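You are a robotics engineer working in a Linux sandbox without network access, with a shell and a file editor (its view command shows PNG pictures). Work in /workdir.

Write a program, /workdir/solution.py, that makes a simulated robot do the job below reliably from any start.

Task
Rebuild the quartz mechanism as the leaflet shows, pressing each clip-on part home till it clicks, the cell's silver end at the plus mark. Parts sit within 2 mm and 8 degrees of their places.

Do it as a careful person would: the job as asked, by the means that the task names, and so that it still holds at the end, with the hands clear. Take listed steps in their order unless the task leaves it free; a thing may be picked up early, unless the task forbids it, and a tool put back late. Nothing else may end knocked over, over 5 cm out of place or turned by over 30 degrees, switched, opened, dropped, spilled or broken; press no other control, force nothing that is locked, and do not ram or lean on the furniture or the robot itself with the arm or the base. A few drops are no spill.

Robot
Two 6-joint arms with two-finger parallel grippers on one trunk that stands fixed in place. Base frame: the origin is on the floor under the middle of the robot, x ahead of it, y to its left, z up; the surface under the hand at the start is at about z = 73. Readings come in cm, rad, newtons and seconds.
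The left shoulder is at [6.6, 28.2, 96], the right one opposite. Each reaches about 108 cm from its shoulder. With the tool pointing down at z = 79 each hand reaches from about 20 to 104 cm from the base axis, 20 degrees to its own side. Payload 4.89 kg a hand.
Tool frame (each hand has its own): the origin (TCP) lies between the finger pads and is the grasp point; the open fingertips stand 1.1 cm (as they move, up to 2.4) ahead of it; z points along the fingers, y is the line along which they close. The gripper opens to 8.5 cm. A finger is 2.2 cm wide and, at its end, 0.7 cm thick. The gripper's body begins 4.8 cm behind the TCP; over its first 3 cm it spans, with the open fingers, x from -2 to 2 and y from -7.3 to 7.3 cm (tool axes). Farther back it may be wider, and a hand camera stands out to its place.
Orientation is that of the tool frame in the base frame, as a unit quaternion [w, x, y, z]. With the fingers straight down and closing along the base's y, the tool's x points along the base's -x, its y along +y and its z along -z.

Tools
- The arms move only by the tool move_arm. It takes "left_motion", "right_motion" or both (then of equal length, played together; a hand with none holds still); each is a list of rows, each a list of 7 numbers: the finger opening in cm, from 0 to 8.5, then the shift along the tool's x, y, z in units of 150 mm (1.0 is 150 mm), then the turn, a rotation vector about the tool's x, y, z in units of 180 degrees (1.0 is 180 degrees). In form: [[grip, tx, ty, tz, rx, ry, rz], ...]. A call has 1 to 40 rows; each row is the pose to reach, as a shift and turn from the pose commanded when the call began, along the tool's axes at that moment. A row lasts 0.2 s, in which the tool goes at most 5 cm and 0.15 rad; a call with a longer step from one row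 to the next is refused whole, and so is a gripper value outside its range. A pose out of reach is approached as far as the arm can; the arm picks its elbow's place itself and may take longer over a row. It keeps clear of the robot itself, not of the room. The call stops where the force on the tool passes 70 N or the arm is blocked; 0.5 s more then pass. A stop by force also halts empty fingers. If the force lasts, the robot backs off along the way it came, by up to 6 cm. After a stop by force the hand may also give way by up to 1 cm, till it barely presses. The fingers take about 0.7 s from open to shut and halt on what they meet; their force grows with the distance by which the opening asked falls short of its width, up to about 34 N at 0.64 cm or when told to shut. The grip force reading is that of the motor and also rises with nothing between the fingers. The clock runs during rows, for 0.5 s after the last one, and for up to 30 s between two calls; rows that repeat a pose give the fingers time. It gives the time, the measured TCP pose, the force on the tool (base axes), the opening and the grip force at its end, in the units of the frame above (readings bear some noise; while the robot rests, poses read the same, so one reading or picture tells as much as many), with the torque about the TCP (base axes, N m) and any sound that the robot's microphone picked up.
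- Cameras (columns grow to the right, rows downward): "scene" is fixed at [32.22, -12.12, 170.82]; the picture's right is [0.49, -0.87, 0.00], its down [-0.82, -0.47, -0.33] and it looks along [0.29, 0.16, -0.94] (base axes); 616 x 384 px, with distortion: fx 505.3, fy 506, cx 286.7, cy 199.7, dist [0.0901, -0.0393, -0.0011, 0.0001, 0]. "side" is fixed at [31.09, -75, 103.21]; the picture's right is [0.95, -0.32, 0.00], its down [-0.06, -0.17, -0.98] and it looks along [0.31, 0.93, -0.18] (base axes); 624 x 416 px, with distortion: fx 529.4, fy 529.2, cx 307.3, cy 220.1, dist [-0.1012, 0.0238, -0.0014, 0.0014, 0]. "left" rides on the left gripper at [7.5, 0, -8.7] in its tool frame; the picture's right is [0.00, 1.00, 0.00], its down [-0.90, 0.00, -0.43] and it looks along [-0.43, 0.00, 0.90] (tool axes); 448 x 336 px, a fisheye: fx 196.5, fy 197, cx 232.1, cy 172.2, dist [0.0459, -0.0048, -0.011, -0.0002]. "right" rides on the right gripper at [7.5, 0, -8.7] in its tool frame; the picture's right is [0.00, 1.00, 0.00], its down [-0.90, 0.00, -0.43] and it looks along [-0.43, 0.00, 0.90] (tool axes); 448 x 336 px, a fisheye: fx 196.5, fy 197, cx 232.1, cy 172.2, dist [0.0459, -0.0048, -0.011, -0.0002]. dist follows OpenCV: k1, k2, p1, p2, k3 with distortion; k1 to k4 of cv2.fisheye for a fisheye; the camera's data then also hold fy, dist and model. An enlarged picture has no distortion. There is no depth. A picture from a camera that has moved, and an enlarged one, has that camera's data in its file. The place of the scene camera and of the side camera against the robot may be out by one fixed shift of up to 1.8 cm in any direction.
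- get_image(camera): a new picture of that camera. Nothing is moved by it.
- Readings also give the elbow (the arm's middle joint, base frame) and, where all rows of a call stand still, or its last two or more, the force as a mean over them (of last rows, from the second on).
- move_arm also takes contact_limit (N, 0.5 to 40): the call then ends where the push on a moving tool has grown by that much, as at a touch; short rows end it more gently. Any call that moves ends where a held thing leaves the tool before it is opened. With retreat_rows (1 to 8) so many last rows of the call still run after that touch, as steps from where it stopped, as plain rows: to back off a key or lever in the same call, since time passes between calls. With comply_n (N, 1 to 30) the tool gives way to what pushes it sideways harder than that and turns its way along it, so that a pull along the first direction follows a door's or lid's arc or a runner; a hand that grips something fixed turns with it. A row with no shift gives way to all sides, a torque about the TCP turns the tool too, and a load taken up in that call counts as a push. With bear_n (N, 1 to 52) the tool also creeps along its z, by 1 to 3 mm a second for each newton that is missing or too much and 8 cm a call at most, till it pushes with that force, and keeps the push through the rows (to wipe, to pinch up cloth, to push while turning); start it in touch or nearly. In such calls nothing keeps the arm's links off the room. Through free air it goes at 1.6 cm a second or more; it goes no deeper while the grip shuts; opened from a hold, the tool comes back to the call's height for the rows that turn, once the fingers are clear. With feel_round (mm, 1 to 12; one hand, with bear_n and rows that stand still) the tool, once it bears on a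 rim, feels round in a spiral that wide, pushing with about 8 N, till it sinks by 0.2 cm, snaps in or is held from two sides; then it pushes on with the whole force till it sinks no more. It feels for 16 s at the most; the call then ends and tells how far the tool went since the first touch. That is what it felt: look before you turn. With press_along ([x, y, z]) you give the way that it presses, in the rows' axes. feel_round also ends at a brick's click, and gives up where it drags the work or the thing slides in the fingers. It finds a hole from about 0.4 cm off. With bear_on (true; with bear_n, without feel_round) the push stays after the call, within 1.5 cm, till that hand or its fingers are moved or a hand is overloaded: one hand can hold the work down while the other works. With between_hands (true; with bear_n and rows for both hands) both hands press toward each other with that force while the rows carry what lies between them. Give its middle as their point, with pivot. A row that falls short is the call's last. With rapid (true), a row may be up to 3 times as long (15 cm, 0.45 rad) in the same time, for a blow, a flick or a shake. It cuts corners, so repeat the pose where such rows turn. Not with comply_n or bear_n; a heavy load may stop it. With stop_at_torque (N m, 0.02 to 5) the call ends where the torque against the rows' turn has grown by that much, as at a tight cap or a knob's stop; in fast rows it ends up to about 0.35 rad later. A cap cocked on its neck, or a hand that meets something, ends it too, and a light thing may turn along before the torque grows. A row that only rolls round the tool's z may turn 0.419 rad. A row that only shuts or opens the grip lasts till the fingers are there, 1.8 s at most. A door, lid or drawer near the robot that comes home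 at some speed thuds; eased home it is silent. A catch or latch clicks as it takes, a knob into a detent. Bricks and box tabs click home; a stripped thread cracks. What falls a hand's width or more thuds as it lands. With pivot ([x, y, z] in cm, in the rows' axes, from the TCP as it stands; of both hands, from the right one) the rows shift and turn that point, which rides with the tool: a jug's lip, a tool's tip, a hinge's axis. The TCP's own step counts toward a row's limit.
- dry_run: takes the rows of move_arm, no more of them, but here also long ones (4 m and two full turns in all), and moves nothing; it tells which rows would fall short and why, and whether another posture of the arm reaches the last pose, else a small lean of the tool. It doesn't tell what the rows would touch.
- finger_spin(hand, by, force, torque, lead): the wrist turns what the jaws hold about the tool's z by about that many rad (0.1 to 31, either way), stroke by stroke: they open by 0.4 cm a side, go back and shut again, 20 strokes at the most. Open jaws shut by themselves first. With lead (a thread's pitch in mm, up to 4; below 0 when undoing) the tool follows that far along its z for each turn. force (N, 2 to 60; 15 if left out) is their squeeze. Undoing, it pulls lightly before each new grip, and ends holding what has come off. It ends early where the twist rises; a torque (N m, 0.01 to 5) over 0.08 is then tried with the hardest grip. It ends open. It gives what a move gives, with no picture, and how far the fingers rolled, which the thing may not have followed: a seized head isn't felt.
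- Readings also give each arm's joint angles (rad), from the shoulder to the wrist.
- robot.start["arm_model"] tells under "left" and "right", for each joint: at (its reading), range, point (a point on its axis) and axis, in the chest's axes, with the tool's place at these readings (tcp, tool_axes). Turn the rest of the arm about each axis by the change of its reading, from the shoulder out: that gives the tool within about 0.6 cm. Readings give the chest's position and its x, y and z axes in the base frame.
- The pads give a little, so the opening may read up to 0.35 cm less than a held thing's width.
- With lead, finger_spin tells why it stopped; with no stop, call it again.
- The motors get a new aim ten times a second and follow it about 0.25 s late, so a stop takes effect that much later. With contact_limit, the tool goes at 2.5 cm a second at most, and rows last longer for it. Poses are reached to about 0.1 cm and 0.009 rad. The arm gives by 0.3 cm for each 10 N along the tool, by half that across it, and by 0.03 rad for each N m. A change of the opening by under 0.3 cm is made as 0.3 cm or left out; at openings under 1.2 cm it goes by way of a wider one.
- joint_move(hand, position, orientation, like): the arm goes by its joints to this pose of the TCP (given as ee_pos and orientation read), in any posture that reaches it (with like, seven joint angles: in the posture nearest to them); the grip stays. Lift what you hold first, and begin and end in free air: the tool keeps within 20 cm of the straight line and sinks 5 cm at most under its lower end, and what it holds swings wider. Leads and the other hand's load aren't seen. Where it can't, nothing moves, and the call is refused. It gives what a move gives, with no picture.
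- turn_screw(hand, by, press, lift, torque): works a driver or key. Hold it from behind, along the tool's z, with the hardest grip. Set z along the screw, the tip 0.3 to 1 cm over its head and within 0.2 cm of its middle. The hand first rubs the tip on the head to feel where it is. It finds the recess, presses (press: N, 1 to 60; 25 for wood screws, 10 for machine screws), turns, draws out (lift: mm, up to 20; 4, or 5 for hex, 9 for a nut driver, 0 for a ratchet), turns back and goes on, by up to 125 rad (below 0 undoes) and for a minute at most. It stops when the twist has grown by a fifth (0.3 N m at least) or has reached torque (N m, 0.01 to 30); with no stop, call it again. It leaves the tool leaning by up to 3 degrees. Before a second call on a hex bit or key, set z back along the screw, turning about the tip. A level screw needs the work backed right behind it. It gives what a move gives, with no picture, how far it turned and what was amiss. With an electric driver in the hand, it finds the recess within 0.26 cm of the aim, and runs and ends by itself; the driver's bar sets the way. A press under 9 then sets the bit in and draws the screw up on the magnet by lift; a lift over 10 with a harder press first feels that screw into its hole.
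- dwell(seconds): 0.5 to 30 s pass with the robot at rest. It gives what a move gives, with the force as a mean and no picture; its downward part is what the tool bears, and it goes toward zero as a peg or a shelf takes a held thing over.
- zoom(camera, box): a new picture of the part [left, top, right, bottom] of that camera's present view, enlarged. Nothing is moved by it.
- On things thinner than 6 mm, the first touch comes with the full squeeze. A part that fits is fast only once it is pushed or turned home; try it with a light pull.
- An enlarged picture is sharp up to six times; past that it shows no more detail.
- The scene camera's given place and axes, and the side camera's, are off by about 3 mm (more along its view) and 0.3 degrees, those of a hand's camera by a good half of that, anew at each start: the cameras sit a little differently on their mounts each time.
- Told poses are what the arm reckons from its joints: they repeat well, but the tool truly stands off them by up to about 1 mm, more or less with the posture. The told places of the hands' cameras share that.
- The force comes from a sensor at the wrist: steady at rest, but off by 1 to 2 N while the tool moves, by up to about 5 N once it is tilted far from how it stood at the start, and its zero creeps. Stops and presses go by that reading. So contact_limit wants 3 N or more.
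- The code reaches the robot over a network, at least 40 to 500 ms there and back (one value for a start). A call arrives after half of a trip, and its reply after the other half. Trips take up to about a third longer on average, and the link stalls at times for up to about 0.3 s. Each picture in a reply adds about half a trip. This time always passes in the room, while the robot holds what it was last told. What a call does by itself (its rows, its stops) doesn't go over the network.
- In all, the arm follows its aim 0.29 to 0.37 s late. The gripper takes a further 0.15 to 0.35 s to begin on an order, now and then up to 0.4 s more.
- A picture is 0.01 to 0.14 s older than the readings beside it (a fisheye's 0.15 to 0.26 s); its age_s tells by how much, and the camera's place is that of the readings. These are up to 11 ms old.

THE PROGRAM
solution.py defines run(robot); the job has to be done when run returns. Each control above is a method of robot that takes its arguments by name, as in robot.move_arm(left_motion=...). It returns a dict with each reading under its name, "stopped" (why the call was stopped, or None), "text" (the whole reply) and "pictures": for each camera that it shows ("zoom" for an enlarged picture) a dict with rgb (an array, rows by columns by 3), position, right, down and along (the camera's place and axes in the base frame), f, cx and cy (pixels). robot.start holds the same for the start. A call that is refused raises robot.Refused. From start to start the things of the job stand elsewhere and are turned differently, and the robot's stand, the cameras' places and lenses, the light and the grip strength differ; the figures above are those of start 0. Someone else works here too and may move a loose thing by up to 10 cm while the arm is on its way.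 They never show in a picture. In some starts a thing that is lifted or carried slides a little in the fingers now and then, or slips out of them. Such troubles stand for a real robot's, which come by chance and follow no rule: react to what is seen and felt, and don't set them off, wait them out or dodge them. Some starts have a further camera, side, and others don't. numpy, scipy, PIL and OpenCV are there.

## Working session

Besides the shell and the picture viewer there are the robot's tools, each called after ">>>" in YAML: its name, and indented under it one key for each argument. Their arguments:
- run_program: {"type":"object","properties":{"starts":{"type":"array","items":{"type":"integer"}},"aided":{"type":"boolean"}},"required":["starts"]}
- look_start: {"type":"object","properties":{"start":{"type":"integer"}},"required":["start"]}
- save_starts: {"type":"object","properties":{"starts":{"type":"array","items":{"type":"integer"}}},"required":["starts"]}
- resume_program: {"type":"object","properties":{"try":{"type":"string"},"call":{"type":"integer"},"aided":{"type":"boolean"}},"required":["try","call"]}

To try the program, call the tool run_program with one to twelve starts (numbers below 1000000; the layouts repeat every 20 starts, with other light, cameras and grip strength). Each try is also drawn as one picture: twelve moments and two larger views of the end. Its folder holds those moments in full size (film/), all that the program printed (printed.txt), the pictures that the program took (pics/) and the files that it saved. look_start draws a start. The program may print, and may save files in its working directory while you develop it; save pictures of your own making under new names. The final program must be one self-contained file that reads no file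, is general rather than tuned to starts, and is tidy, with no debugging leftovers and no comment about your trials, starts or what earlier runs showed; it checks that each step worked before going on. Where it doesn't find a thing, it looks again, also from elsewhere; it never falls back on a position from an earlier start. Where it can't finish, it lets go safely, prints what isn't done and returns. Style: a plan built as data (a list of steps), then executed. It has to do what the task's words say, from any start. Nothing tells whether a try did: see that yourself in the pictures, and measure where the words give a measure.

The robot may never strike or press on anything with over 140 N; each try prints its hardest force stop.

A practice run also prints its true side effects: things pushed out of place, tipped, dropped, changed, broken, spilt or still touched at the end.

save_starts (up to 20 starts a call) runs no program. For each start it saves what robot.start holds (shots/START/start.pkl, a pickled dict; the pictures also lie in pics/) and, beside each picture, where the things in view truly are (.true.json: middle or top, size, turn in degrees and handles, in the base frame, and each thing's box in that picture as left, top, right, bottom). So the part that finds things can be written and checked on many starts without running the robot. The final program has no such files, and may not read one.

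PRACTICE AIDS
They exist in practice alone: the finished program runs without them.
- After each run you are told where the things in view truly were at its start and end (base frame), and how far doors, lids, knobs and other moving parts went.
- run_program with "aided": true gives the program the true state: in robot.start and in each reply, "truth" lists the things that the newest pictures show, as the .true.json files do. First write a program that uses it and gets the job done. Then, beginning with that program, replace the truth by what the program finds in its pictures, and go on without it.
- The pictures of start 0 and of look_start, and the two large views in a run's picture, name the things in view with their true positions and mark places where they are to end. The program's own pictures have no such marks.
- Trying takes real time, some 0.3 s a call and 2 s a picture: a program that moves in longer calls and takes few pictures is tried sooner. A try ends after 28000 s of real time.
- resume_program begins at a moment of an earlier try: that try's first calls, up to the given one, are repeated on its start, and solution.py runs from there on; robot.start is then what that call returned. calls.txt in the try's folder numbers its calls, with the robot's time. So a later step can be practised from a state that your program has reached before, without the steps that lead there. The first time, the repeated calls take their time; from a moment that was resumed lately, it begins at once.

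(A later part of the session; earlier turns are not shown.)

```bash
cd /workdir && cat src/f_finding.py src/g_seeing.py
```

```text
# ---------------------------------------------------------------- finding things on the table

TABLE = 73.0
CELLS, CORNER, PLAN_SIZE = 6.0, np.array([24.0, -42.0]), (456, 564)
LAYERS = (0.15, 1.1, 2.1)

# Brightness, redness and blueness, as logarithms relative to the table's wood.
TINTS = {"wood": (0, 0, 0), "smoke": (-0.35, 0.05, 0), "white": (0.4, -0.2, 0.28), "dark": (-0.65, -0.18, 0.26),
         "yellow": (0.2, -0.09, -0.34), "blue": (0.1, -0.43, 0.56), "green": (-0.1, -0.55, -0.06),
         "red": (-0.1, 0.5, 0.25), "copper": (-0.45, 0.42, -0.38)}
TINT_SPREAD = np.array([0.13, 0.06, 0.06], np.float32)


def disc(r):
    return ring_edge(0, 0, r, 0, r / 3)[:, :2]


def oblong(x0, x1, y0, y1):
    return box(x0, x1, y0, y1, 0, 0).outline


# How things look from above: patches of tint, how high they lie over the thing's foot, and the
# turns to try, in degrees.
Mark = namedtuple("Mark", "patches height turns")
ANY_TURN, FACING = range(0, 360, 10), range(-130, -49, 2)
MARKS = {
    "housing": Mark([("dark", oblong(-5, 5, -4.75, 4.8)), ("white", oblong(-7.2, -5.3, -5.3, 5.3)),
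                     ("white", oblong(5.3, 7.2, -5.3, 5.3))], 0, FACING),
    "leaflet": Mark([("white", oblong(-21, 21, 0, 0.8)), ("wood", oblong(-21, 21, -2, -0.3)),
                     ("wood", oblong(-24, -21.3, 0, 1)), ("wood", oblong(21.3, 24, 0, 1))], 0.15, FACING),
    "stator plate": Mark([("white", SHAPES["stator plate"][0].outline)], 0.15, ANY_TURN),
    "copper coil": Mark([("copper", oblong(-0.45, 0.45, -1.05, 1.05))], 0.6, ANY_TURN[:18]),
    "bridge plate": Mark([("dark", SHAPES["bridge plate"][0].outline)], 0.25, ANY_TURN),
    "hanger plate": Mark([("white", SHAPES["hanger plate"][0].outline)], 0.15, ANY_TURN),
    "blue gear": Mark([("blue", disc(1.3))], 0.15, [0]),
    "red gear": Mark([("red", disc(1.5))], 0.15, [0]),
    "green gear": Mark([("green", disc(0.8))], 0.15, [0]),
    "red cell": Mark([("red", oblong(-2.42, 1.36, -0.7, 0.7)), ("white", oblong(1.4, 2.45, -0.6, 0.6))],
                     1.0, ANY_TURN),
    "yellow gear": Mark([("yellow", disc(1.4))], 0.15, [0]),
    "white gear": Mark([("white", disc(1.2))], 0.15, [0]),
    "setting wheel": Mark([("dark", disc(0.78))], 1.0, [0]),
    "rotor": Mark([("dark", disc(0.38))], 1.0, [0]),
    "smoky cover": Mark([("smoke", oblong(-5.03, 5.03, -2.94, 2.94))], 1.5, range(0, 180, 6)),
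}


BENCH = oblong(-70, 35, -24, 50)  # its top, from the jig that is fixed on it


def board_mark(board, names):
    """A board looks like the parts that are still on it."""
    patches = [(tint, outline + at[:2]) for name, at in BOARDS[board].items() if name in names and name in MARKS
               for tint, outline in MARKS[name].patches]
    return Mark(patches, 2.1, FACING)


def colours(view):
    r, g, b = np.log(view.smooth + 4).transpose(2, 0, 1)
    return np.dstack([(r + g + b) / 3, r - g, b - g])


def tint_shares(views):
    """How much each pixel looks like each tint, for those views of one camera that show enough of the table."""
    hues = np.vstack([colours(view)[::4, ::4, 1:].reshape(-1, 2) for view in views])
    hue = np.median(hues[(np.abs(hues - (0.24, -0.28)) < (0.15, 0.18)).all(axis=1)], axis=0)
    for view in views:
        colour = colours(view)
        wood = (np.abs(colour[..., 1:] - hue) < (0.08, 0.1)).all(axis=2)
        if wood.mean() > 0.08:
            wood &= colour[..., 0] > np.percentile(colour[wood, 0], 90) - 0.5
            colour -= np.median(colour[wood], axis=0)
            light, weight = (cv2.blur(np.float32(m), (201, 201)) for m in (colour[..., 0] * wood, wood))
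            colour[..., 0] -= light / (weight + 0.05)
            misfit = (((colour[:, :, None] - np.float32(list(TINTS.values()))) / TINT_SPREAD) ** 2).sum(axis=3)
            shares = np.exp((misfit.min(axis=2, keepdims=True) - misfit) / 2)
            yield view, shares / shares.sum(axis=2, keepdims=True)


def stencil(outlines, size, origin):
    """The share of each cell of a plan that these outlines cover."""
    image = np.zeros(size, np.uint8)
    for outline in outlines:
        corners = np.round((outline * CELLS + origin)[:, ::-1] * 16).astype(np.int32)
        cv2.fillPoly(image, [corners], 255, cv2.LINE_8, 4)
    return np.float32(image / 255)


def mean_under(image, mask):
    return cv2.filter2D(image, -1, mask / mask.sum(), borderType=cv2.BORDER_CONSTANT).clip(0, 1)


class TablePlan:
    """The tints of the table as seen from above, at several heights; all views agree at the true one."""

    def __init__(self, *cameras):
        cells = np.dstack(np.meshgrid(*map(np.arange, PLAN_SIZE), indexing="ij")) / CELLS + CORNER
        seen = [pair for views in cameras for pair in tint_shares(views)]
        self.views, self.layers = sum(cameras, []), []
        for height in LAYERS:
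            points = np.dstack([cells, np.full(PLAN_SIZE, TABLE + height)])
            total = np.zeros((*PLAN_SIZE, len(TINTS)), np.float32)
            for view, shares in seen:
                pixels = view.project(points)
                clear = view.inside(pixels) & (pixels[..., 1] < view.finger_row)
                column, row = np.round(pixels[clear]).astype(int).T
                total[clear] += view.f * shares[row, column]
            total /= total.sum(axis=2, keepdims=True) + 1e-6
            self.layers.append(dict(zip(TINTS, total.transpose(2, 0, 1).copy())))

    def scores(self, mark, turn):
        """How well the mark, turned so, fits at each place: (the height of its foot, scores) for each layer."""
        half = int(max(norm(outline, axis=1).max() for _, outline in mark.patches) * CELLS) + 8
        tints = [tint for tint, _ in mark.patches]
        masks = [stencil([outline @ pose(yaw=turn)[:2, :2].T], (2 * half + 1,) * 2, half)
                 for _, outline in mark.patches]
        near, far = (cv2.dilate(sum(masks), cv2.getStructuringElement(cv2.MORPH_ELLIPSE, (k, k))) > 0
                     for k in (3, 11))
        for height, layer in zip(LAYERS, self.layers):
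            if height > mark.height - 0.5:
                shares = [np.sqrt(mean_under(layer[tint], mask)) for tint, mask in zip(tints, masks)]
                if "wood" in tints:
                    score = shares[0] * np.mean(shares[1:], axis=0) ** 2
                else:
                    ground = layer["wood"] + layer["smoke"] * ("smoke" not in tints)
                    score = np.mean(shares, axis=0) ** 2 * mean_under(ground, np.float32(far & ~near))
                yield TABLE + max(round(height - mark.height), 0), score

    def find(self, mark, count=1):
        """The poses at which the mark fits best, each with a score from 0 to 1."""
        best, stance = np.zeros(PLAN_SIZE, np.float32), np.zeros((*PLAN_SIZE, 2))
        for turn in np.radians(mark.turns):
            for foot, score in self.scores(mark, turn):
                stance[score > best], best = (foot, turn), np.maximum(best, score)
        found = []
        for _ in range(count):
            cell = np.unravel_index(best.argmax(), PLAN_SIZE)
            found.append(Fit(pose(*(np.array(cell) / CELLS + CORNER), *stance[cell]), float(best[cell])))
            cv2.circle(best, (int(cell[1]), int(cell[0])), int(2 * CELLS), 0, -1)
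        return found

    def likeness(self, shape, T):
        """How well the views bear out the edges of a shape that stands about there."""
        supports = []
        for view in self.views:
            pixel = view.project(carry(T, (0, 0, 0.5)))
            if view.inside(pixel, 15) and pixel[1] < view.finger_row - 10:
                start = search(shape, [T], view, 0.7)[0].pose
                supports.append(fit(shape, start, [view], [0.3, 0.3, 0.05, 0, 0, 0.1], reaches=(3, 2, 2)).support)
        return np.mean(supports or [0.4])

    def region(self, outlines, T):
        return stencil([outline @ T[:2, :2].T + T[:2, 3] for outline in outlines], PLAN_SIZE, -CORNER * CELLS)

    def keep_to(self, outline, T):
        """Forgets all that lies outside an outline."""
        inside = self.region([outline], T)
        for layer in self.layers:
            for image in layer.values():
                image *= inside

    def erase(self, outlines, T):
        """Makes what has been accounted for look like bare wood."""
        gone = cv2.dilate(self.region(outlines, T), np.ones((7, 7))) > 0
        for layer in self.layers:
            for tint, image in layer.items():
                image[gone] = tint == "wood"
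# ---------------------------------------------------------------- where everything is

SEEN, SURE = 0.4, 0.55


def hole_contrast(view, cover):
    """How much the place of the cover's hole differs, all round, from the plastic beside it."""
    rings = np.array([[ring_edge(*COVER_HOLE, r, 2.05, r * np.pi / 8)[:, :3] for r in radii]
                      for radii in ((0.08, 0.14, 0.2), (0.39, 0.45, 0.51))])
    contrasts = []
    for shift in product((-0.08, 0, 0.08), (-0.08, 0, 0.08), [0]):
        inner, outer = (np.log(view.sample(pixels).mean(axis=0) + 4)
                        for pixels in view.project(carry(cover, rings + shift)))
        contrasts.append(np.percentile(norm(inner - outer, axis=1), 30))
    return max(contrasts)


class Changes:
    """What differs between two views from the same place."""

    def __init__(self, before, after):
        pixels = np.dstack(np.meshgrid(*map(np.arange, after.size)))
        old = np.log(before.sample(before.project(after.on_level(pixels, np.array([0, 0, TABLE + 1])))).clip(0) + 12)
        new = np.log(after.smooth + 12)
        new -= cv2.medianBlur(cv2.resize(new - old, (16, 16), interpolation=cv2.INTER_AREA), 5).mean(axis=(0, 1))
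        beyond = np.maximum(new - cv2.dilate(old, np.ones((3, 3))), cv2.erode(old, np.ones((3, 3))) - new)
        self.view, self.image = after, np.clip((norm(beyond.clip(0), axis=2) - 0.05) / 0.15, 0, 1)
        self.image[pixels[..., 1] > after.finger_row] = 0

    def forget(self, points):
        """Makes less of the change where these points are seen."""
        hull = cv2.convexHull(np.round(self.view.project(points)).astype(np.int32))
        region = cv2.dilate(cv2.fillConvexPoly(np.zeros_like(self.image), hull, 1), np.ones((7, 7)))
        self.image *= 1 - 0.8 * region

    def share(self, points):
        """The share of these points that are seen changed."""
        column, row = np.round(self.view.project(points).clip(0, self.view.size - 1)).astype(int).T
        return cv2.dilate(self.image, np.ones((3, 3)))[row, column].mean()

    def places(self, size, near):
        """The places where most has changed over a stretch of this size; nearness to a point counts too."""
        view, found = self.view, []
        scale = view.f / (view.eye[2] - TABLE)
        plan = view.on_level(np.dstack(np.meshgrid(*map(np.arange, view.size))), np.array([0, 0, TABLE + 1.2]))
        score = cv2.GaussianBlur(self.image, (0, 0), 0.6 * size * scale) / (1 + (norm(plan - near, axis=2) / 20) ** 2)
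        while len(found) < 3 and score.max() > 0.02:
            found.append(plan[np.unravel_index(score.argmax(), score.shape)])
            score[norm(plan - found[-1], axis=2) < 1.5 * size + 1] = 0
        return found


def red_end(view, cell):
    """How much redder the cell is at its minus end than at its plus end."""
    ends = np.array([lattice((x - 0.3, x + 0.3), (0, 0), (0.72, 0.72), step=0.1) for x in (-1.9, 1.9)])
    minus, plus = np.log(view.sample(view.project(carry(cell, ends))).mean(axis=1).clip(0) + 4) @ (1, -1, 0)
    return minus - plus


TELLTALES = {"smoky cover": hole_contrast, "red cell": red_end}


def at_rest(name, T):
    """The pose, tipped onto the side of the part's hull that lies under its middle."""
    points = cloud_of(name, T)
    middle, sides = points.mean(axis=0), ConvexHull(points).equations
    under = sides[np.argmax(sides[:, 2] / (sides[:, :3] @ middle + sides[:, 3]))]
    return plumbed(T, -under[:3], middle)


def locate(name, views, around, changes, hints):
    """The pose of a part that may lie any way up, about a place in plan or at one of the hinted poses."""
    shape, (middle, size) = ALL_ROUND[name], ball_of(name)
    rough, fine = ([view.shrunk(min(pixels * norm(view.eye - around) / view.f / size, 1)) for view in views]
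                   for pixels in (24, 60))

    def refine(T, pictures):
        return fit(shape, T, pictures, [0.5] * 3 + [0.3] * 3, reaches=(4, 3, 3, 2, 2, 1.5), frame=T @ twist(middle))

    def evidence(found, pictures):
        T, points = found.pose, cloud_of(name, found.pose)
        seen = sum(len(apart(view.outline(shape, T, spacing=2), carry(inv(T), view.eye), size / 12))
                   for view in pictures)
        likely = (0.5 + changes.share(points)) * (1.1 if T[2, 2] > 0.95 else 1) * (points[:, 2].min() > TABLE - 0.5)
        return max(found.support - 0.35, 0.01) * seen * likely

    span, starts = np.arange(-1, 1, size / (16 + 8 * size)) * (1 + size / 2), []
    for low in (TABLE, TABLE + 2.3):
        places = np.array(list(product(around[0] + span, around[1] + span, np.arange(low, low + 2.3, size / 12))))
        count = 8000 if PARTS[name].teeth is None else 1200
        starts += [start.pose for start in search_all_round(shape, middle, size, rough, places, count)[:40]]
    starts += [T for T in hints if norm(carry(T, middle)[:2] - around[:2]) < 1 + size]
    likely = sorted((refine(T, rough) for T in starts), key=lambda found: -evidence(found, rough))
    flips = [about(middle, np.pi * axis) for axis in np.vstack([np.zeros(3), np.eye(3)])]
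    free = [refine(refine(found.pose @ flip, rough).pose, fine) for found in likely[:8] for flip in flips]
    resting = [fit(shape, at_rest(name, T), fine, [0.5] * 3 + [0, 0, 0.3], frame=twist(carry(T, middle)))
               for T, support in free if support > best_of(free).support - 0.35]
    T, support = max(free + [Fit(T, support + 0.05) for T, support in resting], key=lambda found: evidence(found, fine))
    if name in ("hanger plate", "smoky cover") and T[2, 2] < 0:
        T = T @ flips[2]
    if name in TELLTALES:
        T = max((T, T @ flips[3]), key=lambda P: sum(TELLTALES[name](view, P) for view in views))
    return Fit(T, support)


class Scene:
    """The poses of the things, and the ways to measure them in pictures."""

    def __init__(self):
        self.where, self.placed, self.in_vain = {}, [], []
        self.board_of = {name: board for board, names in BOARDS.items() for name in names}

    def seat(self, name):
        return self.where["housing"] @ PARTS[name].seat

    def middle(self, name):
        return carry(self.where[name], (0, 0, 0.6))

    def on_bench(self, point):
        """Whether a point lies well within the bench's top."""
        place = carry(inv(self.where["housing"]), point)[:2]
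        return ((place > BENCH.min(axis=0) + 9) & (place < BENCH.max(axis=0) - 9)).all()

    def built(self):
        """What stands in the housing and may hide something."""
        return [(SHAPES[name], self.seat(name)) for name in self.placed if name != "smoky cover"]

    def obstacles(self, *left_out):
        """Points on all that stands on the bench."""
        return np.vstack([cloud(SHAPES[name], T) for name, T in self.where.items()
                          if name not in (*left_out, "leaflet")])

    def surroundings(self, name):
        """Points on the table and on all other things: close together near a part, sparser farther off."""
        middle, size = ball_of(name)
        x, y, _ = carry(self.where[name], middle)
        found = []
        for step, reach in ((0.12, size + 2.5), (0.8, 25)):
            table = lattice((x - reach, x + reach), (y - reach, y + reach), (TABLE, TABLE), step=step)
            points = np.vstack([table, *(surface(SHAPES[other], T, 0.8 if other == "leaflet" else step)
                                         for other, T in self.where.items() if other != name)])
            points = points[norm(points[:, :2] - (x, y), axis=1) < reach]
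            found.append(points[np.unique(np.round(1.5 * points / step), axis=0, return_index=True)[1]])
        return np.vstack(found)

    def leaflet(self):
        return cloud(SHAPES["leaflet"], self.where["leaflet"], 0.8)

    def set_board(self, board, T):
        self.where[board] = T
        for name, home in self.board_of.items():
            if home == board:
                self.where[name] = T @ pose(*BOARDS[board][name])

    def read_plan(self, plan):
        """Finds all that is still to be fitted. Gives the names of what it does not find."""
        for name in ("housing", "leaflet"):
            if name not in self.where:
                found = plan.find(MARKS[name])[0]
                if found.support < 0.35:
                    return [name]
                height = TABLE + FLOOR_HEIGHT * (name == "housing")
                self.where[name] = pose(*found.pose[:2, 3], height, yaw_of(found.pose))
        plan.keep_to(BENCH, self.where["housing"])
        plan.erase([JIG[0].outline, oblong(-1.5, 1.5, 4, 7.9 if "hanger plate" in self.placed else 5.9)],
                   self.where["housing"])
        plan.erase([oblong(-25, 25, 0, 40)], self.where["leaflet"])
        missing = []
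        for board in BOARDS:
            names = [name for name, home in self.board_of.items() if home == board]
            mark = board_mark(board, names)
            if mark.patches:
                found = plan.find(mark)[0]
                if found.support > 0.3:
                    self.set_board(board, found.pose)
                elif board not in self.where:
                    missing.append(board)
                    continue
            slots = [SLOTS[name][0].outline + BOARDS[board][name][:2] for name in names if name in SLOTS]
            plan.erase([outline for _, outline in mark.patches] + slots, self.where[board])
        for name in dict.fromkeys([*LOOSE, *PARTS]):
            if name not in self.placed and name not in self.board_of:
                found = self.likeliest(name, plan)
                if found.support < 0.12:
                    missing.append(name)
                    self.where.pop(name, None)
                else:
                    self.where[name] = found.pose
                    if name == "smoky cover":
                        self.where[name] = min(self.rests(name), key=lambda T: T[2, 3])
                    plan.erase([outline for _, outline in MARKS[name].patches], found.pose)
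        return missing

    def likeliest(self, name, plan):
        """Where a loose part matches best by tint and by outline; places tried in vain count less."""
        found = [Fit(None, 0.0)]
        for T, score in plan.find(MARKS[name], 4) if name in MARKS else []:
            if score > 0.2:
                score *= plan.likeness(SHAPES[name], T) * 0.7 ** self.times_in_vain(name, T[:2, 3])
                found.append(Fit(T, score))
        return best_of(found)

    def doubt(self, name):
        """A part was not found where it was thought to be."""
        at = self.where[name][:2, 3]
        if name in MARKS and self.times_in_vain(name, at):
            self.board_of.pop(name, None)
        self.in_vain.append((name, at))

    def times_in_vain(self, name, at):
        return sum(other == name and norm(place - at) < 1.5 for other, place in self.in_vain)

    def rests(self, name):
        """The ways in which a part may lie about where it was last seen."""
        T = self.where[name]
        if name in self.board_of or T[2, 3] > TABLE and self.inside("housing", T, 0, JIG[1]):
            return [T]
        T, edge, heights = pose(*T[:2, 3], TABLE, yaw_of(T)), 2.8 if name == "red cell" else 1.2, {0.0}
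        for other in (*BOARDS, "smoky cover"):
            if other in self.where and other not in (name, *self.placed) and self.inside(other, T, edge):
                feet = [self.where[other]] if other in BOARDS else self.rests(other)
                heights |= {foot[2, 3] - TABLE + SHAPES[other][0].z1 for foot in feet}
                heights -= {0.0} if self.inside(other, T, -edge) else set()
        for board, places in BOARDS.items():
            if name in places and norm(carry(self.where[board], places[name])[:2] - T[:2, 3]) < 1.5:
                heights.add(places[name][2])
        rests = [pose(z=height) @ T for height in heights]
        if name == "red cell" and len(heights) > 1:
            rests += [T @ twist((0, 0, 0.55), (0, lean, 0)) for lean in (-0.22, 0.22)]
        return rests

    def settled(self, name, T, views):
        """The pose, moved along the line of sight onto the top that the part all but touches."""
        lowest = min(cloud_of(name, T), key=lambda point: point[2])
        blocks = [("housing", JIG[0]), ("housing", JIG[1]), *((board, SHAPES[board][0]) for board in BOARDS)]
        tops = [self.where[other][2, 3] + block.z1 for other, block in blocks
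                if self.inside(other, twist(lowest), 0.3, block)]
        gap = min(lowest[2] - np.array([TABLE, *tops]), key=abs)
        sight = np.mean([view.eye for view in views], axis=0) - lowest
        return twist(-gap * sight / sight[2]) @ T if abs(gap) < 0.4 else T

    def way_off_cover(self, name):
        """The way that leads a loose part off the loose cover; zero if the two are apart."""
        cover, T = "smoky cover", self.where[name]
        loose = set(self.where) - {*self.placed, *self.board_of}
        if name != cover and {name, cover} <= loose and self.inside(cover, T, radius_of(name)):
            return unit((T - self.where[cover])[:3, 3] * (1, 1, 0))
        return np.zeros(3)

    def inside(self, other, T, margin, block=None):
        half = (block or SHAPES[other][0]).outline.max(axis=0)
        return (np.abs(carry(inv(self.where[other]), T[:3, 3])[:2]) < half + margin).all()

    def measure(self, name, view):
        """Measures a part where it waits. Tells whether it is there."""
        shape, before = SHAPES[name], self.where[name]
        if name in SLOTS:
            found = self.measure_in_slot(name, view)
        else:
            play = [0.3, 0.3, 0.06, 0.002, 0.03 if name == "red cell" else 0.002, 0.1]
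            for radius, widest in ((1.0, 8), (2.5, 20)):
                turns = [0] if PARTS[name].teeth is not None else np.radians(range(-widest, widest + 1, 4))
                starts = [P @ pose(yaw=turn) for T in self.rests(name) for P in phases(name, T) for turn in turns]
                found = best_of(fit(shape, start.pose, [view], play)
                                for start in search(shape, starts, view, radius)[:3])
                if found.support > SURE:
                    break
        if found.support < SURE:
            return False
        T = found.pose
        if name == "smoky cover":
            T = max((T, T @ pose(yaw=np.pi)), key=lambda P: hole_contrast(view, P))
        if name in self.board_of:
            board, turn = self.board_of[name], wrap(yaw_of(T) - yaw_of(before)) * (radius_of(name) > 1.8)
            self.set_board(board, pose(*T[:2, 3], 0, turn) @ pose(*-before[:2, 3]) @ self.where[board])
        self.where[name] = T
        return True

    def measure_in_slot(self, name, view):
        """A thin part leans in its slot. Gives the pose in which it would stand upright there."""
        plate, axis = SHAPES[name][0], np.array([1, 0, 0] if name == "circuit card" else [0, 1, 0])
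        starts = [self.where[name] @ pose(yaw=turn) for turn in np.radians([-4, 0, 4])]
        shapes = [[*SLOTS[name], Turned(plate, about((0, 0, 0.33), axis * lean))] for lean in (-0.09, 0, 0.09)]
        return best_of(fit(shape, search(shape, starts, view, 0.9)[0].pose, [view], [0.3, 0.3, 0.04, 0, 0, 0.05])
                       for shape in shapes)

    def measure_held(self, name, hand, held, view):
        """Fits a part in the hand's frame; it may have slid since it was last seen there."""
        shape, pads = SHAPES[name], hand.at @ pose(z=0.2 - tip_depth(hand.gap))
        starts, roll, spin, enough = [hand.at @ held], 0.003, 0.05 if PARTS[name].teeth else 0.01, 0.85
        if PARTS[name].teeth is not None:
            starts = [search(shape, phases(name, starts[0]), view, 0.25)[0].pose]
        elif "contact" in name:
            starts = [starts[0] @ about((0, 0, 1.55), (0, turn, 0)) for turn in (-0.08, -0.04, 0, 0.04, 0.08)]
            shape, roll, enough = CONTACT_FOOT, 0.03, SEEN
        near = best_of(fit(shape, T, [view], [0.1, 0.05, 0.03, roll, 0.02, spin], frame=pads) for T in starts)
        if near.support > enough:
            return Fit(inv(hand.at) @ near.pose, near.support)
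        swivels = name == "bridge plate"
        slides = product((0, -0.25, -0.5), (-12, -6, 0, 6, 12), (-8, -4, 0, 4, 8) if swivels else [0])
        starts = [P for down, pitch, turn in slides for P in phases(
            name, pads @ twist((0, 0, down), np.radians([0, pitch, turn])) @ inv(pads) @ near.pose)]
        play = [0.3, 0.05, 0.3, 0.03 if swivels else roll, 0.15, 0.1 if swivels else spin]
        slid = best_of(fit(shape, start.pose, [view], play, prior=near.pose, frame=pads)
                       for start in search(shape, starts, view, 0.6)[:2])
        found = slid if slid.support > near.support + 0.15 else near
        return Fit(inv(hand.at) @ found.pose, found.support)

    def measure_housing(self, views, shades=()):
        """Measures the housing on its jig, looking farther if it is not where it was."""
        before, shades = self.where["housing"], [*self.built(), *shades]
        for radius, turns in ((0.35, [0]), (1.2, range(-8, 9, 2))):
            start = search(HOUSING, [before @ pose(yaw=np.radians(turn)) for turn in turns], views[0], radius, shades)
            found = fit(HOUSING, start[0].pose, views, [0.1, 0.1, 0.05, 0.002, 0.002, 0.01], shades,
                        reaches=(8, 6, 4, 3, 2, 2))
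            if found.support > SEEN:
                self.where["housing"] = pose(*found.pose[:2, 3], TABLE + FLOOR_HEIGHT, yaw_of(found.pose))
                return pose(*found.pose[:3, 3], yaw_of(found.pose))
        raise Trouble("the housing is not to be seen")

    def is_seated(self, name, view):
        shape, seat = SHAPES[name], self.seat(name)
        shades = [*self.built(), (HOUSING, self.where["housing"])]
        start = search(shape, phases(name, seat), view, 0.15, shades)[0].pose
        found = fit(shape, start, [view], [0.1, 0.1, 0.05, 0.01, 0.01, 0.05], shades)
        return found.support > SEEN - 0.1 and norm(found.pose[:3, 3] - seat[:3, 3]) < 0.3
```

```bash
cd /workdir && cat src/h_grasping.py
```

```text
# ---------------------------------------------------------------- grasps for a part that lies anyhow

Pinch = namedtuple("Pinch", "frame width patch")
# pose: the hand's. held: the part's pose in it. way: where the hand comes from. usual: the part can
# be fitted from this grip. grounded: the pads slide on what it lies on. erects: they stand it up.
Grasp = namedtuple("Grasp", "merit pose held width opening way usual grounded erects", defaults=(True, False, False))

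# Which side of a part belongs on top when it lies on the table, if not its own top.
BACKS = {"circuit card": (0, 1, 0), "silver contact": (-1, 0, 0), "gold contact": (1, 0, 0)}
LEANS = np.array([twist(turn=(0, pitch, 0)) @ twist(turn=(roll, 0, 0))
                  for pitch in np.radians(range(-66, 43, 6)) for roll in np.radians(range(-42, 43, 6))])


def pinch(axis, *spans, T=np.eye(4)):
    """A block of a part, to be pinched across one of its axes; the patch is where the pads can touch it."""
    middle, k = np.mean(spans, axis=1), "xyz".index(axis)
    patch = lattice(*spans[:k], (middle[k],) * 2, *spans[k + 1:], step=0.06)
    turn = {"x": (0, 0, np.pi / 2), "y": (0, 0, 0), "z": (np.pi / 2, 0, 0)}[axis]
    return Pinch(T @ twist(middle, turn), np.ptp(spans[k]), carry(T, patch))


def across(r, z0, z1):
    return pinch("y", (0, 0), (-r, r), (z0, z1))


def gear_pinches(name):
    r, hub = radius_of(name), SHAPES[name][1]
    return [across(0.28, hub.z0, hub.z1), across(r, 0, 0.135), pinch("z", (-r, r), (-0.2, 0.2), (0, 0.135))]


CONTACT_PINCHES = [pinch("x", (-0.064, 0.064), (-0.6, 0.6), (0.18, 1.8)),
                   pinch("y", (-0.064, 0.064), (-0.6, 0.6), (0.2, 1.8)),
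                   pinch("z", (-0.02, 0.02), (-0.5, 0.5), (0, 1.8))]

# The first pinch of each part is that of its usual grip.
PINCHES = {
    **{name: gear_pinches(name) for name in PARTS if "gear" in name},
    "stator plate": [pinch("x", (-0.48, 0.48), (0, 1.9), (0, 0.145)), pinch("x", (-0.48, 1.94), (-1.9, -0.2), (0, 0.145)),
                     pinch("y", (0.5, 1.9), (-1.906, -0.148), (0, 0.145)), pinch("z", (-0.45, 0.45), (-1.9, 1.9), (0, 0.145))],
    "rotor": [across(0.28, 0.5, 1.85), across(0.453, 0, 0.184), pinch("z", (-0.15, 0.15), (-0.15, 0.15), (0, 1.85))],
    "copper coil": [pinch("x", (-0.5, 0.5), (-1.1, 1.1), (0.5, 1.0)), pinch("y", (-0.45, 0.45), (-1.917, 1.917), (0, 0.148)),
                    pinch("z", (-0.3, 0.3), (-1.1, 1.1), (0, 1.248))],
    "circuit card": [pinch("y", (0.8, 1.9), (-0.083, 0.083), (0.2, 1.9)), pinch("y", (-1.9, 0), (-0.083, 0.083), (0.2, 1.9)),
                     pinch("x", (-1.9, 1.9), (-0.083, 0.083), (0.2, 1.9)), pinch("z", (-1.8, 1.8), (-0.02, 0.02), (0, 1.9))],
    "bridge plate": [pinch("x", (-3.2, 4.4), (-1.6, -0.8), (0, 0.266)), pinch("y", (-0.6, 0.2), (-1.0, 2.35), (0, 0.266)),
                     pinch("y", (-0.9, 0.9), (-0.86, 0.86), (0, 0.266), T=pose(3.2, -1.2, 0, -0.68))],
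    "silver contact": CONTACT_PINCHES,
    "gold contact": CONTACT_PINCHES,
    "smoky cover": [pinch("y", (-4.5, 4.5), (-2.94, 2.94), (0.9, 2.05))],
    "hanger plate": [pinch("x", (-1.5, 1.5), (-0.4, 1.4), (0, 0.135)), pinch("y", (-0.7, 0.7), (-0.5, 2.5), (0, 0.135)),
                     pinch("z", (-1.5, 1.5), (-0.5, 2.0), (0, 0.135))],
    "setting wheel": [across(0.75, 0, 1.03), pinch("z", (-0.3, 0.3), (-0.3, 0.3), (0, 1.13))],
    "red cell": [pinch("y", (-2.2, 2.2), (-0.72, 0.72), (0.72, 0.72))],
}


def spins(name):
    """The turns that leave a part as it is."""
    if name == "red cell":
        return [about((0, 0, 0.72), (turn, 0, 0)) for turn in np.radians(range(0, 360, 10))]
    step = 15 if PARTS[name].teeth is not None else 180 if name == "copper coil" else 360
    return [pose(yaw=turn) for turn in np.radians(range(0, 360, step))]


def usual_grips(name):
    """Places for the fingertips, in the part's frame, from which it can be fitted."""
    part = PARTS[name]
    if part.teeth is not None:
        return [part.grip, pose(z=max(SHAPES[name][-1].z1 - 0.6 - part.grip[2, 3], 0)) @ part.grip]
    return [part.grip, part.grip @ pose(yaw=np.pi)] if name in ("red cell", "smoky cover") else [part.grip]


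def lowest_tips(points, fingertips, width, opening):
    """How far along their axis the fingertips stand when the hand first comes near one of the points."""
    x, y, z = carry(inv(fingertips), points).T
    y = np.abs(y)
    return max(np.max(z[(x > back - 0.06) & (x < front + 0.06) & (y > near + 0.04) & (y < far + 0.08)], initial=-9) - low
               for back, front, near, far, low, _ in hand_blocks(width, opening)) - tip_depth(width)


def in_reach(hand, fingertips):
    wrist, lean = carry(fingertips, (0, 0, 26.6)), norm(fingertips[:2, 2])
    return abs(hand.twist_of(fingertips)) < 2.93 - 0.4 * lean and norm(wrist[:2] - hand.pivot) < 90


def usual_ways(name):
    """Ways to come at a part so that it can be fitted: (fingertips in its frame, pinch)."""
    leans = {"stator plate": (0, 10, -55), "hanger plate": (0, 25, -25, 35, -35)}.get(name, (0, 10, -10))
    return [(grip @ twist(turn=(0, lean, 0)), PINCHES[name][0])
            for grip, lean in product(usual_grips(name), np.radians(leans))]


def other_ways(name):
    ways = []
    for block, side, lean in product(PINCHES[name], (0, np.pi), np.radians(range(0, 360, 12))):
        T = block.frame @ pose(yaw=side) @ twist(turn=(0, lean, 0))
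        x = carry(inv(T), block.patch)[:, 0]
        ways += [(T @ pose(aside), block) for aside in np.arange(x.min() - 0.8, x.max() + 0.9, 0.32)]
    return ways


def grasps(name, T, others, hand, usual):
    """The grasps for a part at this pose among the points of other things."""
    points = np.vstack([surface(ALL_ROUND[name], T, 0.12), others])
    for spin, (grip, block) in product(spins(name), usual_ways(name) if usual else other_ways(name)):
        fingertips = T @ spin @ grip
        if fingertips[2, 2] < 0.66 or fingertips[2, 0] < -0.6 or not in_reach(hand, fingertips):
            continue
        x, _, z = carry(inv(grip), block.patch).T
        x, z = x[np.abs(x) < PAD_HALF - 0.03], z[np.abs(x) < PAD_HALF - 0.03]
        for opening in (min(block.width + more, 8.5) for more in (0.9, 0.5)) if len(x) else ():
            lowest = lowest_tips(points, fingertips, block.width, opening)
            wanted = [0] if usual else z.max() - np.array([0.45, 0.8, 1.3])
            for level in set(np.maximum(wanted, lowest + 0.08)):
                grounded = level < lowest + 0.1 and z.max() - level < 0.3
                level = lowest if grounded else level
                bite, gripped = z.max() - level, np.column_stack([x, z])[z > level]
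                if bite > (0.04 if abs(fingertips[2, 0]) > 0.35 else 0.22):
                    merit = (2 * min(bite, 0.6) + 0.5 * min(norm(np.ptp(gripped, axis=0)), 1) + fingertips[2, 2]
                             + 0.6 * (opening - block.width) + 0.5 * min(level - lowest, 0.3))
                    grip_at = hand_at(grip @ pose(z=level), block.width)
                    yield Grasp(merit, T @ spin @ grip_at, inv(grip_at), block.width, opening, fingertips[:3, 2],
                                usual, grounded)


def erecting_grasps(name, T, others, hand):
    """A slot plate that lies on its marked face stands up between pads that close on its foot and top."""
    if name in BACKS and (T[:3, :3] @ BACKS[name])[2] > 0.6:
        part = PARTS[name]
        standing = plumbed(T, T[:3, 2], T[:3, 3])
        standing[:3, 3] = *carry(T, (0, 0, 0.92))[:2], cloud_of(name, T)[:, 2].min()
        fingertips = standing @ pose(z=-part.grip[2, 3]) @ part.grip
        for opening in (2.7, 2.3):
            if in_reach(hand, fingertips) and lowest_tips(others, fingertips, 0.1, opening) < 0.2:
                yield Grasp(opening, hand_at(fingertips, opening), inv(hand_at(part.grip, part.width)), part.width,
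                            opening, UP, True, True, True)


def laying(name, held, width):
    """The lean and height over the table at which a hand leaves a part most nearly upright, and a cost for it."""
    corners = np.vstack([list(product((back, front), (-far, far), (low, high)))
                         for back, front, _, far, low, high in hand_blocks(width, width + 1.2)])
    ups = LEANS[:, 2, :3]
    hand_low = (corners @ ups.T).min(axis=0) - 0.1
    part_low = (cloud_of(name, held) @ ups.T).min(axis=0)
    tilt = np.arccos((ups @ held[:3, :3] @ BACKS.get(name, (0, 0, 1))).clip(-1, 1))
    costs = tilt + 0.5 * (part_low - hand_low).clip(0) + 0.15 * (1 - ups[:, 2])
    best = costs.argmin()
    return pose(z=-min(hand_low[best], part_low[best])) @ LEANS[best], costs[best]


def choose_grasp(name, T, others, hand, failed):
    """A grasp from which a part can be fitted, or else the one from which it can best be laid upright."""
    def merit(grasp):
        again = sum(norm(untwist(inv(old.pose) @ grasp.pose)) < 0.4 for old in failed)
        return grasp.merit - 0.7 * again - (0 if grasp.usual else 2 * laying(name, grasp.held, grasp.width)[1])

    usual = [*grasps(name, T, others, hand, True), *erecting_grasps(name, T, others, hand)]
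    return max(usual or grasps(name, T, others, hand, False), key=merit, default=None)


def choose_drag(name, T, others, hand):
    """How shut fingers can draw a part into the open: the hand's pose on it and the shift, or None."""
    own = surface(ALL_ROUND[name], T, 0.12)
    middle, found = own.mean(axis=0), []
    top = max(own[np.argsort(norm((own - middle)[:, :2], axis=1))[:40]], key=lambda point: point[2])
    others = others[others[:, 2] > cloud_of(name, T)[:, 2].min() + 0.15]
    walls = KDTree(np.vstack([others[:, :2], (0, 0)]))
    touches = [hand_at(tips(*top, heading, pitch) @ pose(PAD_HALF * (pitch < 0)), 0)
               for heading in range(0, 360, 20) for pitch in (0, -30)]
    for angle, far in product(np.radians(range(0, 360, 15)), (1.2, 2.4, 3.6)):
        shifts = np.outer(np.arange(0, far + 0.1, 0.6), (np.cos(angle), np.sin(angle), 0))
        gaps = [walls.query((own + shift)[::3, :2])[0] for shift in shifts]
        if min(gap.min() for gap in gaps[1:]) > min(gaps[0].min(), 0.15) - 0.02:
            found.append((min(gaps[-1].min(), 1.5) + np.minimum(gaps[-1], 2.5).mean() - 0.05 * far, shifts))
    for _, shifts in sorted(found, key=lambda pair: -pair[0]):
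        room, touch = max(((min(clearance(others, twist(shift) @ P, 0, 0) for shift in shifts), P)
                           for P in touches if in_reach(hand, P)), key=lambda pair: pair[0], default=(0, None))
        if room > 0.05:
            return touch, shifts[-1]
```

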